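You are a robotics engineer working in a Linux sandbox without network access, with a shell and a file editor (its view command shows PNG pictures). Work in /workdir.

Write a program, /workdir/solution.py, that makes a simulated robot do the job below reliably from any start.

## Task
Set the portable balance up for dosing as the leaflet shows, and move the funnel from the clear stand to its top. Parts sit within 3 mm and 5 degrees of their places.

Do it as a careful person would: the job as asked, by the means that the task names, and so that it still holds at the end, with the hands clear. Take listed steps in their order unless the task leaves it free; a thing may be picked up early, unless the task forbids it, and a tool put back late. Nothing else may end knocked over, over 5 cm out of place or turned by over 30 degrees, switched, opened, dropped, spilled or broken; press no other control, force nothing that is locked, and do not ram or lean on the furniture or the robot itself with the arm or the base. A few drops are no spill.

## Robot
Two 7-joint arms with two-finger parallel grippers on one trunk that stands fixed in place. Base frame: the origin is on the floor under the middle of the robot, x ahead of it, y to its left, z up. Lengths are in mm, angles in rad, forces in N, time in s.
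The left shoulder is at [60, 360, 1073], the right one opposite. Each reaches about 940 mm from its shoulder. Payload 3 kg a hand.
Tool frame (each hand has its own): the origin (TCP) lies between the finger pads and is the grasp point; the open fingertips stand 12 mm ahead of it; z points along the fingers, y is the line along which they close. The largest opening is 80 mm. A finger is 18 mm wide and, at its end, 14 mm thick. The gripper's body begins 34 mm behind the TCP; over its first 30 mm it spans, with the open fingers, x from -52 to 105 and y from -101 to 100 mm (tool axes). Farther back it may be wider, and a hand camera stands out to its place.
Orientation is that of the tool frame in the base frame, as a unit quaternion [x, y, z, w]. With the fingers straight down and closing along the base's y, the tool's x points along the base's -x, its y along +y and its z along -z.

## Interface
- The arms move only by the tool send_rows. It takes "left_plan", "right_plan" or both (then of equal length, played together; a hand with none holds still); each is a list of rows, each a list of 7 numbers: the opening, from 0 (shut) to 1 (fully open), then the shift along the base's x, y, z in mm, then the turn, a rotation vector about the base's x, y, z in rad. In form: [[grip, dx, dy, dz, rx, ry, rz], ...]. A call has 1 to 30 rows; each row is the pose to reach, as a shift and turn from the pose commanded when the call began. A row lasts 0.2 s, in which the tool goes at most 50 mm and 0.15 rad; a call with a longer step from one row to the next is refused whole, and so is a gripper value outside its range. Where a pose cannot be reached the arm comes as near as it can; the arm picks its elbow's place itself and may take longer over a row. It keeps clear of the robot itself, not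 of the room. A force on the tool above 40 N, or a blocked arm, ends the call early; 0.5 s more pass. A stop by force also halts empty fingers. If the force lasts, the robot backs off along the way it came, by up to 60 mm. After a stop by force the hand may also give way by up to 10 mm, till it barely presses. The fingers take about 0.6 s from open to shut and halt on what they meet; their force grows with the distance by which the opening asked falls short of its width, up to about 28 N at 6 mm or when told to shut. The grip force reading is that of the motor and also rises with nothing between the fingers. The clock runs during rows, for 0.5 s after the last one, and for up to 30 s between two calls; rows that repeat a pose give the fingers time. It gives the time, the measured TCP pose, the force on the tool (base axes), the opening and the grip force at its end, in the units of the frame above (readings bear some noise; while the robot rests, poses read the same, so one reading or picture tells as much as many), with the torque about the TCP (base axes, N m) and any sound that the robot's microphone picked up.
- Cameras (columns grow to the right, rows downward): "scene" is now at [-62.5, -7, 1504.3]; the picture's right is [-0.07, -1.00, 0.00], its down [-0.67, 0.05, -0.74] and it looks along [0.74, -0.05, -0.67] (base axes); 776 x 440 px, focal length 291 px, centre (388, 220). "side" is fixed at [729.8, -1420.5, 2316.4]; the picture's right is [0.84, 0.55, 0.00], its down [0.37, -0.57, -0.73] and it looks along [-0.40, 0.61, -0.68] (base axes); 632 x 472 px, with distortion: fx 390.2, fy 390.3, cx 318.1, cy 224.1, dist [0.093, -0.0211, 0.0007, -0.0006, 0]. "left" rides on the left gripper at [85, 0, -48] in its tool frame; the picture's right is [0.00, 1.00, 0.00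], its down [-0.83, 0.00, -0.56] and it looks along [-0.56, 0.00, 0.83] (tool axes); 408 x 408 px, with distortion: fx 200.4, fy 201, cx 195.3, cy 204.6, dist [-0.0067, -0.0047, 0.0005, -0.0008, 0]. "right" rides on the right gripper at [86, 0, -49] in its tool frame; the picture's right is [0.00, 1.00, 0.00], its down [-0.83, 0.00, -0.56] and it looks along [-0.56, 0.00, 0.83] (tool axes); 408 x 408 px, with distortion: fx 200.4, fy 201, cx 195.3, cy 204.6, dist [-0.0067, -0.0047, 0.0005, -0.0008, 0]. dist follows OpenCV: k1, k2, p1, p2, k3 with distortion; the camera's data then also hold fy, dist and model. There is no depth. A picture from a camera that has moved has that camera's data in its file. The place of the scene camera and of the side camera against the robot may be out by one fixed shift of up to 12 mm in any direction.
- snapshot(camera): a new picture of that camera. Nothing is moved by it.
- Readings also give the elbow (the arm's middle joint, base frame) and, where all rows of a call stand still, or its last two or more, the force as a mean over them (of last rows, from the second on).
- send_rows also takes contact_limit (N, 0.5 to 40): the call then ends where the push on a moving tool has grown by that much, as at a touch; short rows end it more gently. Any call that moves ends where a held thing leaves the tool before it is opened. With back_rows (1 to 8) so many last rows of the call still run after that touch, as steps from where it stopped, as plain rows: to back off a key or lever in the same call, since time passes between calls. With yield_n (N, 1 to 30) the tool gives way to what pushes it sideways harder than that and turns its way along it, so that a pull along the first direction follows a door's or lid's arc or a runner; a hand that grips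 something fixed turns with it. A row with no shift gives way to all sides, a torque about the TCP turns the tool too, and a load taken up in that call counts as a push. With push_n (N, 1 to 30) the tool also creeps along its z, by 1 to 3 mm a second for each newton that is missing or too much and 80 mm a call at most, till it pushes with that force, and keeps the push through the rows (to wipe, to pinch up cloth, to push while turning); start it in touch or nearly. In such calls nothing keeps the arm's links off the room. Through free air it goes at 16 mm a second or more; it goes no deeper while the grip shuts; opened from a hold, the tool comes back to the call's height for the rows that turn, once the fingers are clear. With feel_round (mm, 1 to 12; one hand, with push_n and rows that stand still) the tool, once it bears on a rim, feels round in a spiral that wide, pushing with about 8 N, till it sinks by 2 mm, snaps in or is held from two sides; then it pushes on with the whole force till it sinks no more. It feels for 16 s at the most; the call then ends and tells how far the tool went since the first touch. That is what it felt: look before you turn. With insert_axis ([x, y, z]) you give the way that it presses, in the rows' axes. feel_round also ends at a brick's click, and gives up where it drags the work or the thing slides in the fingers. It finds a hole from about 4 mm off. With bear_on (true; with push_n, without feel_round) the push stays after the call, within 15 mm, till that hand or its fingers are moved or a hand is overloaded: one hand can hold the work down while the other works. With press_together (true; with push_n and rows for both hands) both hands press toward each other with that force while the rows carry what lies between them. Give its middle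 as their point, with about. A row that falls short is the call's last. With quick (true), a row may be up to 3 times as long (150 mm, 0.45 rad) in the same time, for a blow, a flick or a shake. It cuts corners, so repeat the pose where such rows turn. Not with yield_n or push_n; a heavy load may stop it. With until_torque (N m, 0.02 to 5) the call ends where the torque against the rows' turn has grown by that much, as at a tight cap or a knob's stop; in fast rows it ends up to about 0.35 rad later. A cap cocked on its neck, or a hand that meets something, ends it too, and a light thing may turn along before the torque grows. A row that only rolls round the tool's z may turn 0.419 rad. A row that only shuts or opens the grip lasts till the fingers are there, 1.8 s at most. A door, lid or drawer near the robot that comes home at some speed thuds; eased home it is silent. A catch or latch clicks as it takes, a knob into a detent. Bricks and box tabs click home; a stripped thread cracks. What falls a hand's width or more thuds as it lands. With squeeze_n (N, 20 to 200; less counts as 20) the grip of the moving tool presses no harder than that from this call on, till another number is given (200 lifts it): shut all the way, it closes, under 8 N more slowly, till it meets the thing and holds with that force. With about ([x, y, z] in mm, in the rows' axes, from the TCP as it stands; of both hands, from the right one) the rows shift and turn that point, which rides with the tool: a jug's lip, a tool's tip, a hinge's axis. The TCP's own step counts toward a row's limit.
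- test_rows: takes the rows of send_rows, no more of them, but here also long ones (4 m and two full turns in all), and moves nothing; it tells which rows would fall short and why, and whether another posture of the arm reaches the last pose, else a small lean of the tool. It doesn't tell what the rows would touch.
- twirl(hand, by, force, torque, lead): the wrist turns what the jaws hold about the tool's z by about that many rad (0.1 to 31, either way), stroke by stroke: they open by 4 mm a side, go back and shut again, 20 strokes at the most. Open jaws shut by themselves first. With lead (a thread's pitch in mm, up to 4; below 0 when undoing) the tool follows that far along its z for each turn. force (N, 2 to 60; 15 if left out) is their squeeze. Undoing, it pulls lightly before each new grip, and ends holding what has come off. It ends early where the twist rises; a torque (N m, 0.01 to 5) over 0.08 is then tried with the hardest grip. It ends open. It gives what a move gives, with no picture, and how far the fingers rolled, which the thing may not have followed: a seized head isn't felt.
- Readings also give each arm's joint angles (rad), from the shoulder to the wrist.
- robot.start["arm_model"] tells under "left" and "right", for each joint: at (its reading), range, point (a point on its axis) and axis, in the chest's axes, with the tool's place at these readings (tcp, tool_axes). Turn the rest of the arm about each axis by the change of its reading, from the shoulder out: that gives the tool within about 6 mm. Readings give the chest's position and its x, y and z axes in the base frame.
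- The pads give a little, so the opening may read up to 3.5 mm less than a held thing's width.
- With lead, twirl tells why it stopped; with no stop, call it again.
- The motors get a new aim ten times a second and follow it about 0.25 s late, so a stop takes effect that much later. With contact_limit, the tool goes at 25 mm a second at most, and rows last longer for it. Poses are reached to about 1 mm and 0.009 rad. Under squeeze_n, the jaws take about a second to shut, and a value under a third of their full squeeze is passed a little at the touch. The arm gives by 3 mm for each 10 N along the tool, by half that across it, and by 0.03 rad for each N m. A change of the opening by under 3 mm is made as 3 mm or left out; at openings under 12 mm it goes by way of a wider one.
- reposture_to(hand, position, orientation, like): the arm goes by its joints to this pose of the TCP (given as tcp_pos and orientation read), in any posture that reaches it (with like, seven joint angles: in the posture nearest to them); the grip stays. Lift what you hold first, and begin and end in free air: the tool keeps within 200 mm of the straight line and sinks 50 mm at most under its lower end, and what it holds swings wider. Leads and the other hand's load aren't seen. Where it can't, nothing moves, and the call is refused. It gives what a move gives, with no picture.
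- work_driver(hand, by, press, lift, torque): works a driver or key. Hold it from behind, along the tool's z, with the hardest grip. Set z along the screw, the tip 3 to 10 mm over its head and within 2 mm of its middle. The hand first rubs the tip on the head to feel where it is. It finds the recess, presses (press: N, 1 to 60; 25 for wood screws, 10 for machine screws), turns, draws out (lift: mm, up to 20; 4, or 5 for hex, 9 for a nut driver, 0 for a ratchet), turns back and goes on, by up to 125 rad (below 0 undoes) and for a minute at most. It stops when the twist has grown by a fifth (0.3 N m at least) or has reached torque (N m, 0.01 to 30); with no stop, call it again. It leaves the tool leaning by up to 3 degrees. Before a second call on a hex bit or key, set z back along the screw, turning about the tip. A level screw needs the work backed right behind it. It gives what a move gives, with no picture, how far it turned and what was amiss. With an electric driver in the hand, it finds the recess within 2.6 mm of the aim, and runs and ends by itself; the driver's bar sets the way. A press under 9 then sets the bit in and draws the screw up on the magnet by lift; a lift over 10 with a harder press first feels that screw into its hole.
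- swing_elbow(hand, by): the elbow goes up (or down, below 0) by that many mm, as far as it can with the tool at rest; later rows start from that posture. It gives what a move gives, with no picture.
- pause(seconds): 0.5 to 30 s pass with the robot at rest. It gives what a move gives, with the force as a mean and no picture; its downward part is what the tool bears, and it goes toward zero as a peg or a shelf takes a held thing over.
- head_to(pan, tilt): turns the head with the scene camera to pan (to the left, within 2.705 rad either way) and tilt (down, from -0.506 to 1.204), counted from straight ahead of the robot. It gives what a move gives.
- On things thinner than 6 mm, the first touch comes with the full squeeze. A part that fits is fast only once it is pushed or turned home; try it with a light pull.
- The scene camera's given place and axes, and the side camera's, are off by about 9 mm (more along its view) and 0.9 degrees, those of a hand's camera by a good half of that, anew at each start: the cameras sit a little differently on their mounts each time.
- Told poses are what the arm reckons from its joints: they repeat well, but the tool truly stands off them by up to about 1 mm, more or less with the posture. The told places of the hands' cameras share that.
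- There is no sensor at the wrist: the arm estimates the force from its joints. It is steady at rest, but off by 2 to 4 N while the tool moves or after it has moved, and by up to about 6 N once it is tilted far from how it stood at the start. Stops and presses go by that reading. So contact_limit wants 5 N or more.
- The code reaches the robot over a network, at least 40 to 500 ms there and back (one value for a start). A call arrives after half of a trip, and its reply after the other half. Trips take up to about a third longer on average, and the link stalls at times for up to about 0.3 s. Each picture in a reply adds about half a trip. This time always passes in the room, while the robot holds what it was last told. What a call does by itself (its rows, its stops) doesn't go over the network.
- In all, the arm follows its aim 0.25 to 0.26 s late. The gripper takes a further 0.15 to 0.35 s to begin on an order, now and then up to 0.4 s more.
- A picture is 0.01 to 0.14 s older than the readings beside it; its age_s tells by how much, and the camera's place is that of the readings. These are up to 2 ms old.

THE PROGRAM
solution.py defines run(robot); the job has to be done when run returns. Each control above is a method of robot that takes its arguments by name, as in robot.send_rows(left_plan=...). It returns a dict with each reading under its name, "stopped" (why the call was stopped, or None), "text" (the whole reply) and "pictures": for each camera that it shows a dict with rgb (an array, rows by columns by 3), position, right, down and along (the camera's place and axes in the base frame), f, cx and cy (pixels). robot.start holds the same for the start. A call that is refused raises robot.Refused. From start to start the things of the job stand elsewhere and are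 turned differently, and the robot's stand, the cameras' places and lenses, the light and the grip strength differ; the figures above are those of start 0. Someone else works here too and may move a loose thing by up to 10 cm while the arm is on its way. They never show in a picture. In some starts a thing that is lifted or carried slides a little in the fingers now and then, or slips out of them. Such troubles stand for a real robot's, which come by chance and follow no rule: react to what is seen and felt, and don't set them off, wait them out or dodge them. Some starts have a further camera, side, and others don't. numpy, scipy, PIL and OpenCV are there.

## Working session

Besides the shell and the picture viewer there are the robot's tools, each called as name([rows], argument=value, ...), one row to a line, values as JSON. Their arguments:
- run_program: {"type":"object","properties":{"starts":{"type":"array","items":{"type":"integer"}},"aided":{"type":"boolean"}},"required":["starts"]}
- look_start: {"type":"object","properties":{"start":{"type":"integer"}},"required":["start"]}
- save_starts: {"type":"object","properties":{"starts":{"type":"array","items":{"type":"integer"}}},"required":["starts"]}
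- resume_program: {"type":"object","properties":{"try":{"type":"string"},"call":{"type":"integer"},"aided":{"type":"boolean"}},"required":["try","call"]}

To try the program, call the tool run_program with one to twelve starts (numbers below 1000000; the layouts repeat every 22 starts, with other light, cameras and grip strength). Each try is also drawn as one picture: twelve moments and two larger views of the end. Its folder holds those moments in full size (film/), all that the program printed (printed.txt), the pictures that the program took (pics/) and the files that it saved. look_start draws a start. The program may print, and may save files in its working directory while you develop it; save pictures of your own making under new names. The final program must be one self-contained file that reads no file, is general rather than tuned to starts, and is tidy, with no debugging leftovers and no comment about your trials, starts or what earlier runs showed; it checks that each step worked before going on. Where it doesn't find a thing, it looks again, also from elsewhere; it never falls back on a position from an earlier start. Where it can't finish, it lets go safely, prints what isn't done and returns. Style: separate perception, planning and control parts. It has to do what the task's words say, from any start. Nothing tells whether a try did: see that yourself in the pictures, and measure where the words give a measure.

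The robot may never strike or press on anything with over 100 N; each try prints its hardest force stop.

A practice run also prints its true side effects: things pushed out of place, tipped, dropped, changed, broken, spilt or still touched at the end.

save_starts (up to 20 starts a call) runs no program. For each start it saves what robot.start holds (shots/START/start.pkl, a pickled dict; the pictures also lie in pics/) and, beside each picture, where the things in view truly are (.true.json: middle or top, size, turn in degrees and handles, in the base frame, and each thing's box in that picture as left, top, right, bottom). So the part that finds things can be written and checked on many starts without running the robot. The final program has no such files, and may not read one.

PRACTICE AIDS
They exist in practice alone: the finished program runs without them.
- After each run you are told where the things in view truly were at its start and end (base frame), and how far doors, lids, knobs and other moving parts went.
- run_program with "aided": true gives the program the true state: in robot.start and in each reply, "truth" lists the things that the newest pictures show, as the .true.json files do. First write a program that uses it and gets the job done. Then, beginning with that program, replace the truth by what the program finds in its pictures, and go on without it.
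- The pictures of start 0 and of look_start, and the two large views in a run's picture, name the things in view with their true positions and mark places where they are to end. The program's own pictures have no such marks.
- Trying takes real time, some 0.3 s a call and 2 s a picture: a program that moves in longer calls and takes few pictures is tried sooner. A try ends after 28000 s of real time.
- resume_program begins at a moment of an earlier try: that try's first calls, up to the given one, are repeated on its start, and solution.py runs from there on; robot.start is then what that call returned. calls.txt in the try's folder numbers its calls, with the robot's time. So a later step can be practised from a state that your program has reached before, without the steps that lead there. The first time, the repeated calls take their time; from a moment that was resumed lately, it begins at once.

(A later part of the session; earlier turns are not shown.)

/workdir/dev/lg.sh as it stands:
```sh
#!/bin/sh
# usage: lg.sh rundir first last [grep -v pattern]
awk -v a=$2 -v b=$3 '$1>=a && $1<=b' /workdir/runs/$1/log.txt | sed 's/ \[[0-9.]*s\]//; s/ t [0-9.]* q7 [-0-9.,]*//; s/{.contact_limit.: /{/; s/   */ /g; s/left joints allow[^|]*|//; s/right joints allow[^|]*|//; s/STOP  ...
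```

```bash
cd /workdir && cat src/f_planning_more.py; cat dev/x_inject.py dev/inject.json dev/il.sh dev/off.py; ls
```

```text
FULL_OPENING = 80.0
SPARE_REACH = 10.0
SAFE_GAP = 15.0
ARM_GAP = 60.0
CRUISING_HEIGHT = 177.0
ARRIVAL_GAP, HOVER_GAP = 30.0, 5.0
AWKWARD = 9.0


def arm_bodies(reach, pose, opening, load=None):
    bodies = [Thing(hand_shape(round(opening)), pose), forearm_thing(*reach.wrist_and_elbow(pose))]
    return bodies + ([Thing(load.thing.shape, pose @ load.in_hand)] if load else [])


def clear_paths(reach, start, end, opening, load, obstacles, other_arm, step, swing):
    """Clear ways between two poses, the best first: straight, or else higher up and nearer to the shoulder."""
    def gaps(pose):
        bodies = arm_bodies(reach, pose, opening, load)
        return np.array([clearance(bodies, obstacles, SAFE_GAP), clearance(bodies, other_arm, ARM_GAP)])

    def via(pose, height, pull):
        back = unit((reach.shoulder - pose[:3, 3]) * (1, 1, 0))
        return shifted(pose, pull * back + (height - pose[2, 3]) * Z)

    def through(stops):
        return [pose for a, b in zip(stops, stops[1:]) if not np.allclose(a, b, atol=1e-4)
                for pose in reach.line(a, b, step, swing)] or [end]

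    if gaps(end)[1] < ARM_GAP / 2:
        return
    needed = np.minimum(gaps(start), gaps(end)) - 2
    ways = [[]]
    for lift, pull in sorted(itertools.product((0, 25, 50, 90, 150), (0, 40, 90, 160)), key=sum):
        height = max(start[2, 3], end[2, 3]) + lift
        ways.append([via(start, height, 0), via(start, height, pull), via(end, height, pull), via(end, height, 0)])
        ways.append(ways[-1][1:3])
    for vias in ways:
        path = through([start, *map(reach.eased, through([start, *vias, end])), end])
        if (all(reach.allows(pose, SPARE_REACH / 2) for pose in path[2:])
                and all((gaps(pose) >= needed).all() for pose in path)):
            yield path


@dataclass(frozen=True)
class Grip:
    """How a part is held: its width between the pads, the opening to come and go with, the least
    heights on the part of the fingertips and of the palm, and the places along the part that may be used."""
    width: float
    opening: float
    tips: float
    palm: float = 0.0
    offsets: tuple = (0,)

    def is_met_by(self, width):
        return max(self.width - 4.5, 1) < width < self.width + 2.5

    def tool_pose(self, spin, tilt, offset):
        rotation, cos, sin = tool_turn(0, tilt), np.cos(np.radians(tilt)), abs(np.sin(np.radians(tilt)))
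        pads = max(self.tips + 8.5 * cos + 9 * sin, self.palm - 37.5 * cos + 14 * sin)
        return upright((0, 0, 0), spin) @ frame(offset * X + pads * Z - 3.5 * rotation[:, 2], rotation)


ROUND_OFFSETS = (0, 4, -4, 8, -8, 11, -11)
GRIPS = {PAN: Grip(33, 52, 15.5), VIAL: Grip(24.5, 44, 20), PANE: Grip(3, 20, 67, 106, (0, 12, -12, 24, -24)),
         LID: Grip(49, 70, 15.5, 0, ROUND_OFFSETS), CUP: Grip(48, 66, 24, 0, ROUND_OFFSETS), FUNNEL: Grip(55, 72, 76)}


def grasp_depth(shape, grasp):
    """How far the fingertips reach down past the part's top."""
    return shape.height - apply(grasp, [(9, 0, 12), (-9, 0, 12)])[:, 2].min()


@dataclass
class Transfer:
    """A way for one arm to move one part: the grasp is the tool's pose on the part, and the source and
    the goal are the part's poses, turned in one of the ways in which it looks the same."""
    cost: float
    reach: Reach
    part: Thing
    grasp: np.ndarray
    source: np.ndarray
    goal: np.ndarray
    skew: float = 0.0


def catches_pane(pose, obstacles):
    """Whether fingers that shut in that pose would meet a pane among the obstacles."""
    return clearance([thing for thing in obstacles if thing.shape is PANE], [Thing(hand_shape(0), pose)], 0) < 0


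def station_cost(reach, pose, top, opening, obstacles):
    """How awkward it is to come straight down to the pose from the top height; inf if it can't be done."""
    high = raised(pose, max(top - pose[2, 3], 0))
    spare = min(reach.spare(pose), reach.spare(high))
    if spare < SPARE_REACH / 2 or not (reach.allows(pose, 0) and reach.allows(high, 0)):
        return np.inf
    gap = 12.0
    for height in np.arange(pose[2, 3], high[2, 3], 35.0):
        hand, forearm = arm_bodies(reach, raised(pose, height - pose[2, 3]), opening)
        gap = min(clearance([hand], obstacles, gap), clearance([forearm], obstacles, gap + 8) - 8)
        if gap < 0.5:
            return np.inf
    if catches_pane(pose, obstacles):
        return np.inf
    tightness = 3 * max(3 - gap, 0) + max(SPARE_REACH - spare, 0)
    return (max(35 - spare, 0) / 15) ** 2 + ((12 - gap) / 5) ** 2 + tightness + abs(reach.angles(pose)[0]) / 300


def plan_transfer(reach, part, place, obstacles, bench, best_yet=np.inf):
    """The least awkward transfer of the part to the place, or None. A round part is best put in with
    the hand facing ahead, so that the other hand can watch from the side."""
    shape, grip = part.shape, GRIPS[part.shape]
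    alike = [upright((0, 0, 0), yaw) for yaw in np.arange(0, 360, shape.period or 7.5)]
    spins = np.arange(0, 90, 15) if shape is LID else (0,)
    ways = [((tilt / 25) ** 2 + (offset / (24 if shape is PANE else 4)) ** 2, spin, tilt, offset)
            for spin in spins for tilt in range(-50, 51, 5) for offset in grip.offsets]
    best = None
    for cost, *way in sorted(ways):
        grasp, ends = grip.tool_pose(*way), []
        for pose in (place, part.pose):
            if cost >= best_yet:
                break
            top = max(bench + CRUISING_HEIGHT, pose[2, 3] + 50) + grasp[2, 3]
            own = arm_bodies(reach, pose @ grasp, grip.opening)[:1]
            if clearance(own, [Thing(shape, pose)], 2) < 2:
                break
            costs = [station_cost(reach, pose @ turned @ grasp, top, grip.opening, obstacles) for turned in alike]
            if pose is place and not shape.period:
                costs += 3 * np.array([(pose @ turned @ grasp)[0, 1] ** 2 for turned in alike])
            cost += min(costs)
            ends.append(pose @ alike[np.argmin(costs)])
        if len(ends) == 2 and cost < best_yet:
            best_yet, best = cost, Transfer(cost, reach, part, grasp, ends[1], ends[0])
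    return best


def best_transfer(reaches, parts, place, scene):
    """The best transfer of one of the parts to the place, by the nearer arm if it can; or None."""
    best = None
    for reach in sorted(reaches, key=lambda reach: np.linalg.norm(reach.shoulder - parts[0].position)):
        for part in parts:
            best = plan_transfer(reach, part, place, scene.obstacles(part), scene.bench,
                                 best.cost - 0.2 if best else np.inf) or best
        if best:
            break
    return best


def plan_halfway(reaches, part, place, scene, most_cost):
    """A transfer to a free spot on the bench from which the part is easily taken on to the place, or None."""
    spots = [Thing(part.shape, upright((x, y, scene.bench), yaw_of(part.pose)))
             for x in range(610, 771, 40) for y in range(-380, 301, 40)]
    spots = [spot for spot in spots if clearance([spot], scene.beside(part), 35) >= 35]
    for spot in sorted(spots, key=lambda spot: distance(spot.pose, part.pose))[:12]:
        if any(plan_transfer(reach, spot, place, scene.obstacles(part), scene.bench, AWKWARD / 2) for reach in reaches):
            first = best_transfer(reaches, [part], spot.pose, scene)
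            return first if first and first.cost < most_cost else None
    return None


def plan_step(reaches, seat, scene):
    """A transfer of a part to the seat or else halfway to it (or None), and whether it goes the whole way."""
    parts, place = scene.ready(seat.part), scene.place_of(seat)
    direct = best_transfer(reaches, parts, place, scene) if parts else None
    cost = direct.cost if direct else np.inf
    if cost > AWKWARD and seat.part in STANDS_ALONE:
        halfway = plan_halfway(reaches, parts[0], place, scene, cost - 4)
        if halfway:
            return halfway, False
    return direct, True


PINCH_PLAY = 12.0
# The fingers wedge a pane's edge for so many degrees of its swing; from then on it leans on the lower pad.
WEDGED_SWING = 28.0


def pinch_opening(grasp, skew):
    """The opening at which both fingers just touch a pane that lies at a skew to the pads."""
    return (grasp_depth(PANE, grasp) * abs(np.sin(np.radians(skew))) + 3) / np.cos(np.radians(skew))


def pinch_poses(pose, grasp, skew):
    """The tool's poses as the fingers swing a tumbled pane's top edge up about its other edge, from
    where they meet it at a skew till it lies along the pads."""
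    return [pose @ frame(rotation=turn(X, skew - left)) @ frame(PANE.height * Z, turn(X, left))
            @ frame((0, -np.sign(skew) * (pinch_opening(grasp, left) - 3) / 2, -PANE.height)) @ grasp
            for left in np.linspace(skew, 0, 13)]


def plan_pinch(reaches, pane, place, scene):
    """The least awkward transfer of a tumbled pane to the place, or None."""
    obstacles, half_turn = scene.obstacles(pane), upright((0, 0, 0), 180)
    poses = [pane.pose @ flip @ spin for flip in (np.eye(4), PANE_UPSIDE_DOWN) for spin in (np.eye(4), half_turn)]
    ways = []
    for pose, depth, skew, tilt, offset in itertools.product(poses, (26, 19, 13), range(0, 61, 5), range(-40, 41, 10),
                                                             GRIPS[PANE].offsets):
        slant = np.degrees(np.arctan2(abs(pose[2, 1]), pose[2, 2]))
        if -5 < slant - skew < 50:
            cost = (skew / 30) ** 2 + ((slant - skew) / 30) ** 2 + (tilt / 25) ** 2 + (offset / 24) ** 2 + 60 / depth
            ways.append((cost, pose, -np.sign(pose[2, 1]) * skew, (depth, tilt, offset)))

    @functools.cache
    def grasp_for(depth, tilt, offset):
        return replace(GRIPS[PANE], tips=PANE.height - depth).tool_pose(0, tilt, offset)

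    @functools.cache
    def at_place(reach, way):
        top = place[2, 3] + POST_TOP + grasp_for(*way)[2, 3] - DECK + ARRIVAL_GAP
        return min(((station_cost(reach, goal @ grasp_for(*way), top, GRIPS[PANE].opening, obstacles), goal)
                    for goal in (place, place @ half_turn)), key=lambda option: option[0])

    best = None
    for (cost, pose, skew, way), reach in itertools.product(sorted(ways, key=lambda way: way[0]), reaches):
        if best and cost >= best.cost:
            break
        opening, tools = pinch_opening(grasp_for(*way), skew) + PINCH_PLAY, pinch_poses(pose, grasp_for(*way), skew)
        tools = [tools[0], tools[0] @ frame(-20 * Z), tools[0] @ frame(-40 * Z), *tools[3::3], raised(tools[-1], 60)]
        gap = 6.0
        for tool in tools:
            within_reach = reach.allows(tool, SPARE_REACH) and reach.bend(tool) > LEAST_BEND / 2
            gap = clearance(arm_bodies(reach, tool, opening), obstacles, gap) if within_reach else 0
            if gap < 1:
                break
        else:
            cost += ((6 - gap) / 2.5) ** 2 + at_place(reach, way)[0]
            if cost < (best.cost if best else np.inf) and not catches_pane(tools[0], obstacles):
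                best = Transfer(cost, reach, pane, grasp_for(*way), pose, at_place(reach, way)[1], skew)
    return best


@dataclass
class Drag:
    """The tool's poses while its fingertips, at that opening, press on a thing and draw it along."""
    opening: float
    poses: list


def best_drag(reach, spot, headings, opening, steps, obstacles):
    """The least awkward way to press on the spot and take it through the steps, or None."""
    drags = []
    for heading, tilt in itertools.product(headings, range(-50, 51, 10)):
        press = frame(spot, tool_turn(heading, tilt)) @ frame((-9 * np.sign(tilt), 0, -12))
        poses = [press] + [step @ press for step in steps]
        cost = (tilt / 25) ** 2
        for pose in poses[::-1][::3] + poses[:1]:
            cost += station_cost(reach, pose, spot[2] + 40, opening, obstacles) if cost < np.inf else 0
        drags.append((cost, Drag(opening, poses)))
    cost, drag = min(drags, key=lambda option: option[0])
    return drag if cost < np.inf else None


def plan_lid_drag(reach, lid, scene):
    """A drag that draws a lid which is out of reach nearer by its rim; or None."""
    back = unit((reach.shoulder - lid.position) * (1, 1, 0))
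    spots = apply(lid.pose, [61 * (u + k * v) + PLATE * Z for u, v in SIDES for k in np.linspace(-1, 1, 9)])
    spot, heading = max(spots, key=lambda spot: spot @ back), np.degrees(np.arctan2(back[1], back[0]))
    beside = scene.beside(lid)
    needed = clearance([lid], beside, 6) - 1
    for length, swing in itertools.product((70, 45, 25), (0, 20, -20, 40, -40)):
        steps = [frame(k * length * turn(Z, swing) @ back) for k in (0.5, 1)]
        if clearance([Thing(LID, steps[-1] @ lid.pose)], beside, needed) >= needed:
            drag = best_drag(reach, spot, [heading], 0, steps, scene.obstacles(lid))
            if drag:
                return drag
    return None


SLIDE_STEP, SLIDE_TURN = 12.0, 15.0
# A pane on the bench can be pinched when a corner juts out and its middle is this far from the edge.
EDGE_INSET = 24.0


def slide_steps(pane, beside, is_short_by):
    """The shortest way to slide the pane among the things beside it till it is short of its goal by
    no more steps. Each step is a motion from where the pane lies now; there are none if there is no way."""
    middle = (pane.pose @ PANE_MIDDLE)[:3, 3]
    needed = clearance([pane], beside, 5) - 3
    moves = [(i, j, 0) for i in (-1, 0, 1) for j in (-1, 0, 1)] + [(0, 0, -1), (0, 0, 1)]

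    def step_to(i, j, k):
        return upright(middle + SLIDE_STEP * (i * X + j * Y), SLIDE_TURN * k) @ frame(-middle)

    queue, reached = [(0.0, 0.0, [(0, 0, 0)])], set()
    while queue and len(reached) < 5000:
        _, length, cells = heapq.heappop(queue)
        if cells[-1] in reached:
            continue
        reached.add(cells[-1])
        slid = Thing(PANE, step_to(*cells[-1]) @ pane.pose)
        if clearance([slid], beside, needed) >= needed:
            short = is_short_by(slid)
            if not short:
                return [step_to(*cell) for cell in cells[1:]]
            for move in moves:
                longer = length + np.linalg.norm(move)
                heapq.heappush(queue, (longer + 1.5 * short, longer, cells + [tuple(np.add(cells[-1], move))]))
    return []


def plan_pane_drag(reach, pane, scene):
    """A drag for a pane that can't be pinched as it lies: to the bench's front edge if it is flat on
    the bench, or else a little way off what it rests on; or None."""
    beside, middle = scene.beside(pane), pane.pose @ PANE_MIDDLE

    def short_of_edge(slid):
        seen_from_edge = inverse(scene.bench_edge) @ slid.pose @ PANE_MIDDLE
        return (abs(round((seen_from_edge[0, 3] - EDGE_INSET) / SLIDE_STEP))
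                + abs(round(wrap(yaw_of(seen_from_edge) - 45, 90) / SLIDE_TURN)))

    normal = middle[:3, 1] * np.sign(middle[2, 1])
    if normal[2] < np.cos(np.radians(55)):
        return None
    if middle[2, 3] < scene.bench + 4:
        steps, opening = slide_steps(pane, beside, short_of_edge), 40
    else:
        steps, opening = slide_steps(pane, beside, lambda slid: clearance([slid], beside, 20) < 20)[:3], 0
    downhill = normal * normal[2] - Z
    spot = middle[:3, 3] + 1.5 * normal + 30 * downhill / max(np.linalg.norm(downhill), 0.2)
    return steps and best_drag(reach, spot, range(0, 360, 30), opening, steps, beside)


def view_poses(reach, target, crossing, sights, obstacles, other_arm):
    """Tool poses, the best first, from which the camera sees the sights about the target, looking well
    across the heading that is given as crossing."""
    def oddness(away, heading, pitch):
        return (((away - 240) / 90) ** 2 + ((pitch - 60) / 18) ** 2 + ((heading + reach.sign * 50) / 80) ** 2
                + (max(65 - abs(wrap(heading - crossing, 180)), 0) / 15) ** 2)

    choices = itertools.product(range(220, 461, 40), -reach.sign * np.arange(-40, 151, 8), range(40, 81, 10))
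    opaque, ready = [thing for thing in obstacles + other_arm if thing.shape.opaque], []
    for odd, choice in sorted((oddness(*choice), choice) for choice in choices):
        while ready and ready[0][0] <= odd:
            yield looking_at(target, *heapq.heappop(ready)[1])
        pose = looking_at(target, *choice)
        if not reach.allows(pose, 2 * SPARE_REACH) or reach.bend(pose) < 0:
            continue
        bodies = arm_bodies(reach, pose, FULL_OPENING)
        if clearance(bodies, obstacles, 35) >= 35 and clearance(bodies, other_arm, ARM_GAP) >= ARM_GAP:
            hidden = np.any([thing.hides(sights, (pose @ CAMERA_IN_TOOL)[:3, 3], -1) for thing in opaque], axis=0)
            heapq.heappush(ready, (odd + 15 * hidden.mean(), choice))
    for _, choice in sorted(ready):
        yield looking_at(target, *choice)


MOST_BALANCE_SHIFT, MOST_BALANCE_TURN = 43.0, 20.0
AMPLE_REACH = 28.0
BALANCE_MIDDLE = np.array([-30.0, 0, 0])


def pane_reach(reach, balance):
    """The reach that the arm has to spare at the farthest pane, with the balance in that pose."""
    grasps = [GRIPS[PANE].tool_pose(spin, tilt, -24) for spin in (0, 180) for tilt in (20, 30)]
    return min(max(reach.spare(balance @ seat.pose @ grasp) for grasp in grasps)
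               for seat in SEATS if seat.part is PANE)


def sliding(start, end, step):
    """Upright poses from start (left out) to end."""
    swing = wrap(yaw_of(end) - yaw_of(start))
    n = int((distance(start, end) + abs(swing)) / step) + 1
    return [upright(start[:3, 3] + k * (end - start)[:3, 3], yaw_of(start) + k * swing)
            for k in np.arange(1, n + 1) / n]


def plan_balance_move(reach, balance, home, obstacles):
    """A pose near the balance's home that it can slide to, and that brings all its slots into reach."""
    options = []
    for shift, bearing, swing in itertools.product(np.linspace(0, MOST_BALANCE_SHIFT, 8), range(0, 360, 10),
                                                   np.linspace(-1, 1, 17) * MOST_BALANCE_TURN):
        pose = upright(home[:3, 3] + turn(Z, bearing) @ (shift * X), yaw_of(home) + swing)
        middle_shift = np.linalg.norm(apply(pose, BALANCE_MIDDLE) - apply(home, BALANCE_MIDDLE))
        if middle_shift <= MOST_BALANCE_SHIFT and (pose - home)[:2, 3] @ (reach.shoulder - home[:3, 3])[:2] >= 0:
            options.append((min(pane_reach(reach, pose), AMPLE_REACH) - shift / 50 - abs(swing) / 10, pose))
    needed = min(clearance([balance], obstacles, 9) - 1, 8)
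    for _, pose in sorted(options, key=lambda option: -option[0]):
        if all(clearance([Thing(BALANCE, step)], obstacles, needed) >= needed
               for step in sliding(balance.pose, pose, 10)[::-1]):
            return pose
    return balance.pose


def post_grasp(sign, tilt):
    """The tool's pose on the balance for holding the front post on the left (1) or the right (-1)."""
    middle = (POST_INNER + POST_OUTER) / 2
    return frame((-middle, sign * middle, POST_TOP - 13), tool_turn(-sign * 90, tilt))


def balance_between(left_tool, right_tool, bench):
    """The balance's pose when the hands hold its front posts."""
    left, right = left_tool[:3, 3], right_tool[:3, 3]
    x, y, _ = (left + right) / 2
    yaw = np.degrees(np.arctan2(right[0] - left[0], left[1] - right[1]))
    return upright((x, y, bench), yaw) @ frame((POST_INNER + POST_OUTER) / 2 * X)




# ---- experiment: lets go of parts on their way (not part of the final program)
import os as _os, json as _json
_CFG=_json.load(open('/workdir/dev/inject.json')); _k=int(open('/workdir/dev/counter').read()); open('/workdir/dev/counter','w').write(str(_k+1))
_rng=np.random.default_rng(_k); _INJ=dict(left=None,load=None,seen=set())
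_first=_k%4 if _CFG.get('stagger') else 0
_drive=drive
def drive(paths,limit=None,push=None):
    arm=next(iter(paths)); job=_JOB[0]
    if arm.load and len(paths)==1 and arm.load.thing.shape.name in _CFG['parts']:
        n=sum(s.part is arm.load.thing.shape for s in job.scene.seated); key=(arm.load.thing.shape.name,n)
        if arm.load is not _INJ['load']:
            _INJ['load']=arm.load; fresh=_INJ.setdefault('n',[]).count(key)<_CFG.get('times',1) and (n>=_first or key[0]!='pane')
            _INJ['left']=_rng.uniform(*_CFG['range'])*(distance(job.transfer.source,job.transfer.goal)+(2*CRUISING_HEIGHT+1450-job.transfer.source[2,3]-job.transfer.goal[2,3] if key[0]!='lid' else 200)-10 if _CFG.get('share') else 1) if fresh else None; _INJ['seen'].add(key); _INJ['D']=_INJ['left']
        if _INJ['left'] is not None:
            path=paths[arm]; run_=np.cumsum([distance(a,b) for a,b in zip([arm.aim]+path,path)])
            if run_[-1]<_INJ['left']: _INJ['left']-=run_[-1]
            else:
                k=int(np.searchsorted(run_,_INJ['left'])); path=(path+path[-1:]*4)[:min(k+3,30)]; rows=[arm.row_to(p) for p in path]; shape=arm.load.thing.shape
                for r in rows[k:]: r[0]=(GRIPS[shape].width+10)/80
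                rep=arm.robot.send_rows(**{arm.side+'_plan':rows}); arm.read(rep); arm.aim=path[-1]; _INJ['left']=None; _INJ['n'].append((shape.name,sum(s.part is shape for s in job.scene.seated)))
                arm.robot.pause(seconds=1.5); _log('INJECT',key,'D %.0f'%_INJ['D'],arm.pose[:3,3]); _INJ['report']=shape
                raise Trouble('the %s slipped out of the fingers'%shape.name)
    return _drive(paths,limit,push)
_look0=Job.look
def _look1(self,arm):
    v=_look0(self,arm); tr=self.robot.truth or []; tr=tr if isinstance(tr,list) else tr.get('things',[])
    sh=_INJ.get('report')
    if sh:
        key={'pan':'vial pan','vial':'dosing vial','cup':'funnel cup','funnel':'powder funnel','pane':'glass pane'}.get(sh.name,sh.name)
        m=[t for t in tr if t['name'].endswith(key) and ((t.get('tilt') or 0)>4 or sh is not PANE)]
        if m:
            _INJ['report']=None
            for t in m: _log('FELL',sh.name,t['centre'],'in rack',apply(inverse(self.scene.rack.pose),t['centre']),'yaw',round(wrap(t['yaw']-yaw_of(self.scene.rack.pose),180)),'tilt',t.get('tilt'),'z',t.get('foot_top_z'))
    return v
Job.look=_look1
if _CFG.get('only'): SEATS[:]=[s for s in SEATS if s.part.name in _CFG['only']]
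{"parts":["pan","lid"],"range":[0.35,0.85],"share":true,"times":2}
#!/bin/sh
r=$1; shift
for s in "$@"; do echo "== $s"; W=${W:-150} /workdir/dev/lg.sh ${r}_start$s 41 9999 | grep "INJECT\|FELL\|TROUBLE\|seek \(pan\|lid\) \|PRINT [SNT][toh]\|plan_step NONE\|Error\|NOWAY" | grep -v "slipped out" | sed 's/in rack \[[^]]*\]//' | awk '!seen[$2 $3 $4 $5 $6 $7 $8 $9]++' | head -${N:-22}; done
"""Offline helpers: loads the sources and a try's pictures."""
import sys,glob,json,time,pickle; sys.path[:0]=['/workdir/dev','/workdir']
import vis
from truth import truth
exec(''.join(open(f).read() for f in sorted(glob.glob('/workdir/src/*.py'))))
np.set_printoptions(precision=2,suppress=True,linewidth=180)
def mkview(f,mount=np.eye(4),opening=80):
    p=vis.load(f); cam='left' if 'left' in f else 'right'
    v=View(cam,p,mount); v.file=f; v.raw=p['rgb']
    v.blockers=[Thing(hand_shape(opening,False),v.told@inverse(CAMERA_IN_TOOL))]
    return v
NAMES={'black vial pan':PAN,'dosing vial':VIAL,'glass pane':PANE,'shield lid':LID,'black funnel cup':CUP,'powder funnel':FUNNEL,'portable balance':BALANCE,'pane rack':RACK}
def true_poses(start):
    out={}
    for t in truth(start%22):
        if t['name'] in NAMES:
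            s=NAMES[t['name']]; p=upright((*t['centre'][:2],t['foot_top_z'][0]),t['yaw'])
            if s is BALANCE: p=upright(p[:3,3],t['yaw']+90)@frame((30,0,0))
            if s is RACK: p=upright(p[:3,3],t['yaw']+90)
            out.setdefault(s,[]).append(p)
    out.setdefault(BALANCE,[upright((810,-50,725))])
    return out
def overlay(v,things,scale=2,show=None):
    im=cv2.resize(v.raw,None,fx=scale,fy=scale,interpolation=cv2.INTER_CUBIC)
    for t in (things if show is None else show):
        e=v.edges_of(t,things)
        if not len(e): continue
        tol=pixel_tolerance(v,t,0.7); off,w,g=match_edges(v,e,tol); off=off/tol; px,_=v.project(e['point'])
        for p,o in zip(px,off):
            c=(0,255,0) if abs(o)<0.7 else (255,255,0) if abs(o)<1.5 else (255,0,0)
            cv2.circle(im,tuple(np.round(((p+0.5)*scale-0.5)*8).astype(int)),12,c,-1,cv2.LINE_AA,3)
    return im[::-1,::-1]
def grid(ims,cols,out):
    ims=list(ims)
    while len(ims)%cols: ims.append(np.zeros_like(ims[0]))
    cv2.imwrite(out,np.vstack([np.hstack(ims[i:i+cols]) for i in range(0,len(ims),cols)])[...,::-1])
SHAPES={s.name:s for s in (BALANCE,PAN,VIAL,PANE,LID,CUP,FUNNEL,FOREARM,RACK,STAND)}
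def events(d): return pickle.load(open(d+'/events.pkl','rb'))
@functools.cache
def picfiles(d):
    ns=[int(l.split()[0]) for l in open(d+'/calls.txt') if 'snapshot' in l]
    fs=sorted((f for f in glob.glob(d+'/pics/*.png') if '/000_' not in f),key=lambda f:int(f.split('/')[-1].split('_')[0]))
    return dict(zip(ns,fs))
def revive(d,e):
    views=[]
    for n,cam,pose,told,bl in e['views']:
        v=mkview(picfiles(d)[n],e['mounts'][cam]); v.pose=pose; v.n=n
        v.blockers=[Thing(hand_shape(*k) if nm=='hand' else SHAPES[nm],p) for nm,k,p in bl]; views.append(v)
    return views,[Thing(SHAPES[nm],p) for nm,p in e['things']]
def zoom(v,things,size=330,half=None,show=None):
    t=things[0]; im=overlay(v,things,3,show if show is not None else things[:1])[::-1,::-1]; c=apply(t.pose,t.shape.height/2*Z)
    px,d=v.project(c[None]); half=half or 0.8*np.ptp(t.shape.corners,axis=0).max()
    s=size/(2*half*v.focal[0]/d[0]*3); s=max(s,size/1224); c0=px[0]*3+1
    out=cv2.warpAffine(np.ascontiguousarray(im),np.array([[-s,0,size/2+s*c0[0]],[0,-s,size/2+s*c0[1]]]),(size,size),flags=cv2.INTER_AREA)
    cv2.putText(out,'%s %s %.2f'%(v.n,t.shape.name,support([v],t,things)),(3,14),0,0.5,(255,0,255),1)
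    return out
def lean_of(pose): return np.degrees(np.arccos(np.clip(pose[2, 2], -1, 1)))
__pycache__
dev
pics
runs
shots
solution.py
src
start0
truth.py
v
```

```bash
cd /workdir && cat dev/trace.py; ls runs | tail -8; ls runs/059_start1113 | head; W=170 dev/lg.sh 059_start1113 41 9999 | tail -40
```

```text
# ---- development tracing (not part of the final program)
import time as _time, pickle as _pickle, traceback as _tb
np.set_printoptions(precision=1,suppress=True,linewidth=220)
_LOG=[]; _N=[0]; _EV=[]
def _log(*a): _LOG.append('%d '%_N[0]+' '.join(str(x) for x in a))
def lean_of(pose): return np.degrees(np.arccos(np.clip(pose[2, 2], -1, 1)))
def _p(p): return '(%.1f %.1f %.1f y%.1f l%.1f)'%(*p[:3,3],yaw_of(p),lean_of(p))
class _Robot:
    def __init__(s,r): s._r=r; s.start=r.start; s.Refused=r.Refused; s.truth=None; s.odd=None; s.was={}
    def __getattr__(s,name):
        f=getattr(s._r,name)
        def g(**k):
            _N[0]+=1; rep=f(**k)
            if name=='send_rows':
                for side in('left','right'):
                    if side+'_plan' in k:
                        pl=k[side+'_plan']
                        _log('   rows',side[0],len(pl),np.array(pl[-1][1:4]),'g%.0f'%(pl[-1][0]*80),{a:b for a,b in k.items() if 'plan' not in a} or '','->',np.array(rep[side+'_tcp_pos']),'f',np.array(rep[side+'_ft_force']),'w',rep[side+'_grip_width'],'t',rep['time'],'q7 %s'%','.join('%.0f'%np.degrees(q) for q in rep[side+'_joint angles']),*(['STOP',rep['stopped']] if rep['stopped'] else []))
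                if rep['stopped'] or any(w in rep['text'] for w in ('sound','heard','thud','click','short')): _log('   TEXT',' | '.join(l for l in rep['text'].split('\n') if not l.startswith(('left_','right_','chest','head','time')))[:400])
            if name=='test_rows':
                if 'short' in rep['text']: _log('   TEST',rep['text'][:150])
            elif rep.get('truth'):
                s.truth=rep['truth']; tr=s.truth if isinstance(s.truth,list) else s.truth.get('things',[])
                odd=[(t['name'],t['centre'],t['yaw'],t.get('tilt')) for t in tr if (t.get('tilt') or 0)>8 and 'leaflet' not in t['name']]
                if odd and odd!=s.odd: _log('ODD',odd)
                s.odd=odd
                for t in tr:
                    if t['name'] in ('pane rack','portable balance','clear stand'):
                        c=np.array([*t['centre'],t['yaw']]); o=s.was.setdefault(t['name'],c)
                        if np.abs(c-o).max()>3.5: _log('MOVED',t['name'],c-o); s.was[t['name']]=c
            return rep
        return g
def _wrap(owner,name,show):
    f=owner[name] if isinstance(owner,dict) else getattr(owner,name)
    def g(*a,**k):
        t=_time.process_time(); r=f(*a,**k)
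        try:
            s=show(r,*a,**k)
            if s is not None: _log(name,s,'[%.1fs]'%(_time.process_time()-t))
        except Exception as e: _log(name,'logfail',repr(e))
        return r
    if isinstance(owner,dict): owner[name]=g
    else: setattr(owner,name,g)
_JOB=[None]
def _truth(shape,pose):
    tr=_JOB[0].robot.truth
    if not tr: return ''
    tr=tr if isinstance(tr,list) else tr.get('things',[])
    c=apply(pose,(-30,0,73) if shape is BALANCE else shape.height/2*Z)
    key={'pan':'vial pan','vial':'dosing vial','cup':'funnel cup','funnel':'powder funnel','pane':'glass pane','rack':'pane rack'}.get(shape.name,shape.name)
    m=[t for t in tr if t['name'].endswith(key)]
    if not m: return ''
    t=min(m,key=lambda t:np.linalg.norm(c-t['centre']))
    return ' TRUE %s err %s yaw %s tilt %s'%(t['centre'],c-t['centre'],t['yaw'],t.get('tilt'))
def _ev(kind,views,things,**k): _EV.append(dict(kind=kind,n=_N[0],views=[(v.n,v.camera,v.pose,v.told,[(b.shape.name,getattr(b.shape,'key',None),b.pose) for b in v.blockers]) for v in views],things=[(t.shape.name,t.pose) for t in things if 'bench' not in t.shape.name],**k))
_hs=hand_shape
def hand_shape(o,w=True):
    s=_hs(o,w); s.key=(o,w); return s
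def _look(r,s,arm): r.n=_N[0]
_wrap(Job,'look',_look)
def _seen(r,s,views,t,others=None):
    _ev('seen',views,[t]+[o for o in (others or s.things) if o is not t],mounts=dict(s.mounts),bench=s.bench)
    return '%s %s %s %s%s'%(t.shape.name,r,_p(t.pose),' '.join('%.2f'%support([v],t,others or s.things) for v in views) if len(views)<4 else '%.2f'%support(views,t,others or s.things),_truth(t.shape,t.pose))
_wrap(Scene,'is_seen',_seen)
_wrap(Scene,'calibrate',lambda r,s,v:'%.1f %s'%(s.bench,[twist_between(np.eye(4),m)*[1,1,1,57,57,57] for m in s.mounts.values()]))
_wrap(Scene,'seek',lambda r,s,v,t:'%s %s %s'%(t.shape.name,r,_p(t.pose)))
def _held(r,s,v,load,tool,seat):
    m=twist_between(nearest_like(seat.part,s.place_of(seat),load.thing.pose),load.thing.pose)*[1,1,1,57.3,57.3,57.3]
    sl=(tool@load.in_hand-tool@load.taken)[:3,3]
    return '%s %s off seat %s %s %s'%(seat.part.name,r,m,'SLIDE' if np.linalg.norm(sl)>4 else 'slid',sl)
_wrap(Scene,'measure_held',_held)
_wrap(Scene,'measure_seated',lambda r,s,v,part,seat:'%s %s %s'%(seat.name,None if r is None else np.array(r),twist_between(nearest_like(seat.part,s.place_of(seat),part.pose),part.pose)*[1,1,1,57.3,57.3,57.3]))
_wrap(globals(),'plan_step',lambda r,reaches,seat,scene:_ct((_JOB[0].arm_for(r[0]),r[0]),seat)+' whole %s'%r[1] if r[0] else 'NONE')
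_ct=(lambda r,seat:'%s %s cost %.1f grasp %s pick %s spare %.0f place %s spare %.0f'%(seat.name,r[0].side,r[1].cost,r[1].grasp[:3,3],r[0].reach.angles(r[1].source@r[1].grasp),r[0].reach.spare(r[1].source@r[1].grasp),r[0].reach.angles(r[1].goal@r[1].grasp),r[0].reach.spare(r[1].goal@r[1].grasp)))
_wrap(Job,'post_observer',lambda r,s,arm,*a:'%s %s'%(s.partner(arm).pose[:3,3],s.partner(arm).reach.angles(s.partner(arm).pose)))
_wrap(Job,'try_travel',lambda r,s,arm,pose:None if r else 'NOWAY %s %s %s -> %s %s'%(arm.side,arm.pose[:3,3],arm.reach.angles(arm.pose),pose[:3,3],arm.reach.angles(pose)))
_wrap(globals(),'plan_balance_move',lambda r,reach,*a:'%s %.0f'%(_p(r),pane_reach(reach,r)))
_init=Job.__init__
def _jinit(s,robot): _init(s,robot); _JOB[0]=s
Job.__init__=_jinit
_tinit=Trouble.__init__
def _tr(s,*a): Exception.__init__(s,*a); _log('TROUBLE',*a)
def print(*a): _log('PRINT',*a)
Trouble.__init__=_tr; Stuck.__init__=lambda s,*a:(Exception.__init__(s,*a),_log('TROUBLE STUCK',*a))[0]
_run=run
def run(robot):
    try: _run(_Robot(robot))
    except Exception: _log(_tb.format_exc()); raise
    finally:
        open('log.txt','w').write('\n'.join(_LOG)+'\n'); _pickle.dump(_EV,open('events.pkl','wb'))
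_wrap(globals(),'plan_pinch',lambda r,reaches,pane,place,scene:'%s cost %.1f skew %.0f depth %.0f grasp %s tool %s'%(_JOB[0].arm_for(r).side,r.cost,r.skew,grasp_depth(PANE,r.grasp),r.grasp[:3,3],r.reach.angles(pinch_poses(r.source,r.grasp,r.skew)[0])) if r else 'NONE')
_wrap(Scene,'seek_bench_edge',lambda r,s,v:_p(s.bench_edge))
_wrap(globals(),'plan_pane_drag',lambda g,reach,*a:'%s %d %s %s -> %s %s'%(g.opening,len(g.poses),g.poses[0][:3,3],reach.angles(g.poses[0]),g.poses[-1][:3,3],reach.angles(g.poses[-1])) if g else 'NONE')
058_start1107
058_start1108
058_start1109
058_start1110
058_start1111
059_start1112
059_start1113
059_start1114
calls.txt
events.pkl
film
film.png
log.txt
pics
printed.txt
solution.py
58 is_seen balance True (781.9 -25.3 724.5 y16.1 l0.0) 0.86 0.81 err [ 1. -0.6 -0.5] yaw -74.0 tilt 0
60 rows l 11 [-207.9 316.7 107.3] g36 -> [ 499.5 329.7 1024.9] f [ 1.4 -1.8 0.6] w 36.3
62 rows r 16 [-241.7 -236.1 106. ] g36 -> [ 499.3 -329.4 1024.5] f [1.3 0.8 0.2] w 36.3
62 plan_step the pan on the spindle right cost 0.7 grasp [-0.3 0. 28.2] pick [-0. 5. 0.] spare 236 place [16.1 5. 0. ] spare 26 whole True
64 rows r 6 [ 114.6 116.4 -110.3] g52 -> [ 614.9 -212.8 913.3] f [0. 0.5 0.7] w 52.1
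66 rows l 12 [ 158.4 -171.2 -113.4] g80 -> [658.3 158.7 910.7] f [-0.3 -1.5 0.4] w 79.7
66 post_observer [658.3 158.7 910.7] [-55.9 35.3 -0.2]
67 is_seen pan True (614.6 -213.4 724.5 y0.0 l0.0) 0.79 err [ 0.6 -1.4 -0.5] yaw -86.0 tilt 0
68 rows r 12 [ 0.4 -0.4 -141. ] g52 -> [ 614.4 -213. 772.9] f [1.4 0.6 1.1] w 52.1
69 is_seen pan True (614.3 -213.1 724.5 y0.0 l0.0) 0.77 err [ 0.3 -1.1 -0.5] yaw -86.0 tilt 0
70 rows r 2 [-0.3 0.4 0. ] g52 {12.0} -> [ 614.3 -213.2 772.9] f [1.5 0.6 1.1] w 52.1
71 rows r 2 [-0.3 0.1 0.3] g52 {12.0} -> [ 614.2 -213.2 772.9] f [1.5 0.5 1.2] w 52.1
72 rows r 8 [ 0. 0. -20.5] g52 {7.0} -> [ 614.3 -212.8 752.9] f [1.2 0. 1.4] w 52.1
73 is_seen pan True (614.6 -213.1 724.5 y0.0 l0.0) 0.68 err [ 0.6 -1.1 -0.5] yaw -86.0 tilt 0
74 rows r 3 [0. 0. 0.] g0 -> [ 614.2 -212.8 752.9] f [ 1.3 -0.1 1.4] w 32.9
75 rows r 9 [ 0. 0. 30.] g0 {12.0} -> [ 614.3 -212.9 782.7] f [ 0.8 0.2 -1.3] w 32.9
76 rows r 10 [ 0. 0. 147.2] g0 -> [ 614.2 -213.1 930. ] f [ 0.5 0.6 -0.5] w 32.9
78 rows r 11 [167.4 187.7 -0.1] g43 -> [781.8 -25.1 929.7] f [ 0.6 -0.1 -0.3] w 42.8
78 TEXT  heard: thud
79 INJECT ('pan', 0) D 423 [781.8 -25.1 929.7]
79 TROUBLE the pan slipped out of the fingers
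79 PRINT Trying again, as the pan slipped out of the fingers.
80 rows l 3 [0. 0. 0.] g80 -> [658.4 158.5 911.4] f [-0.4 -1.5 0.7] w 79.7
81 rows l 2 [0. 0. 5.1] g80 -> [658.4 158.4 916.7] f [-0.7 -1.7 -1.2] w 79.7
82 rows r 3 [0. 0. 0.] g55 -> [781.8 -25.1 929.6] f [ 0.5 -0.2 -0.5] w 54.9
83 FELL pan [799.0, 4.0, 786.0] in rack [ 98.2 -224.5 61.5] yaw -73 tilt 4 z [770.0, 801.0]
84 is_seen balance True (782.0 -25.7 724.5 y16.1 l0.0) 0.64 0.72 err [ 1.2 -1. -0.5] yaw -74.0 tilt 0
84 seek balance True (782.0 -25.7 724.5 y16.1 l0.0)
86 is_seen pan False (779.7 -27.0 774.5 y0.1 l2.5) 0.16 0.20 err [-19. -31.5 1.5] yaw -69.0 tilt 4
86 measure_seated the pan on the spindle [inf inf] [-2.5 -1.4 1. 2.1 1.4 0. ]
87 is_seen pan True (1012.0 -103.2 724.5 y-0.0 l0.0) 0.31 err [ 213. -107.2 -48.5] yaw -69.0 tilt 4
87 seek pan True (1012.0 -103.2 724.5 y0.1 l0.0)
87 plan_step NONE
87 TROUBLE STUCK the pan or its place is out of reach
87 PRINT Stopped, as the pan or its place is out of reach.
88 rows l 3 [0. 0. 0.] g80 -> [658.4 158.3 916.6] f [-0.7 -1.9 -1. ] w 79.7
89 rows r 3 [0. 0. 0.] g67 -> [781.8 -25.1 929.6] f [ 0.6 -0.1 -0.4] w 67.0
91 rows l 11 [-158.4 171.7 107.9] g80 -> [ 499.9 330.3 1024.8] f [-0.4 -1.4 1.3] w 79.7
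93 rows r 12 [-281.8 -304.9 94.9] g67 -> [ 499.9 -330.5 1024. ] f [0.9 0.5 0.7] w 67.0
93 PRINT Not done: the pan on the spindle; the vial in the pan; the back pane in its slots; the right pane in its slots; the front pane in its slots; the left pane in its
```

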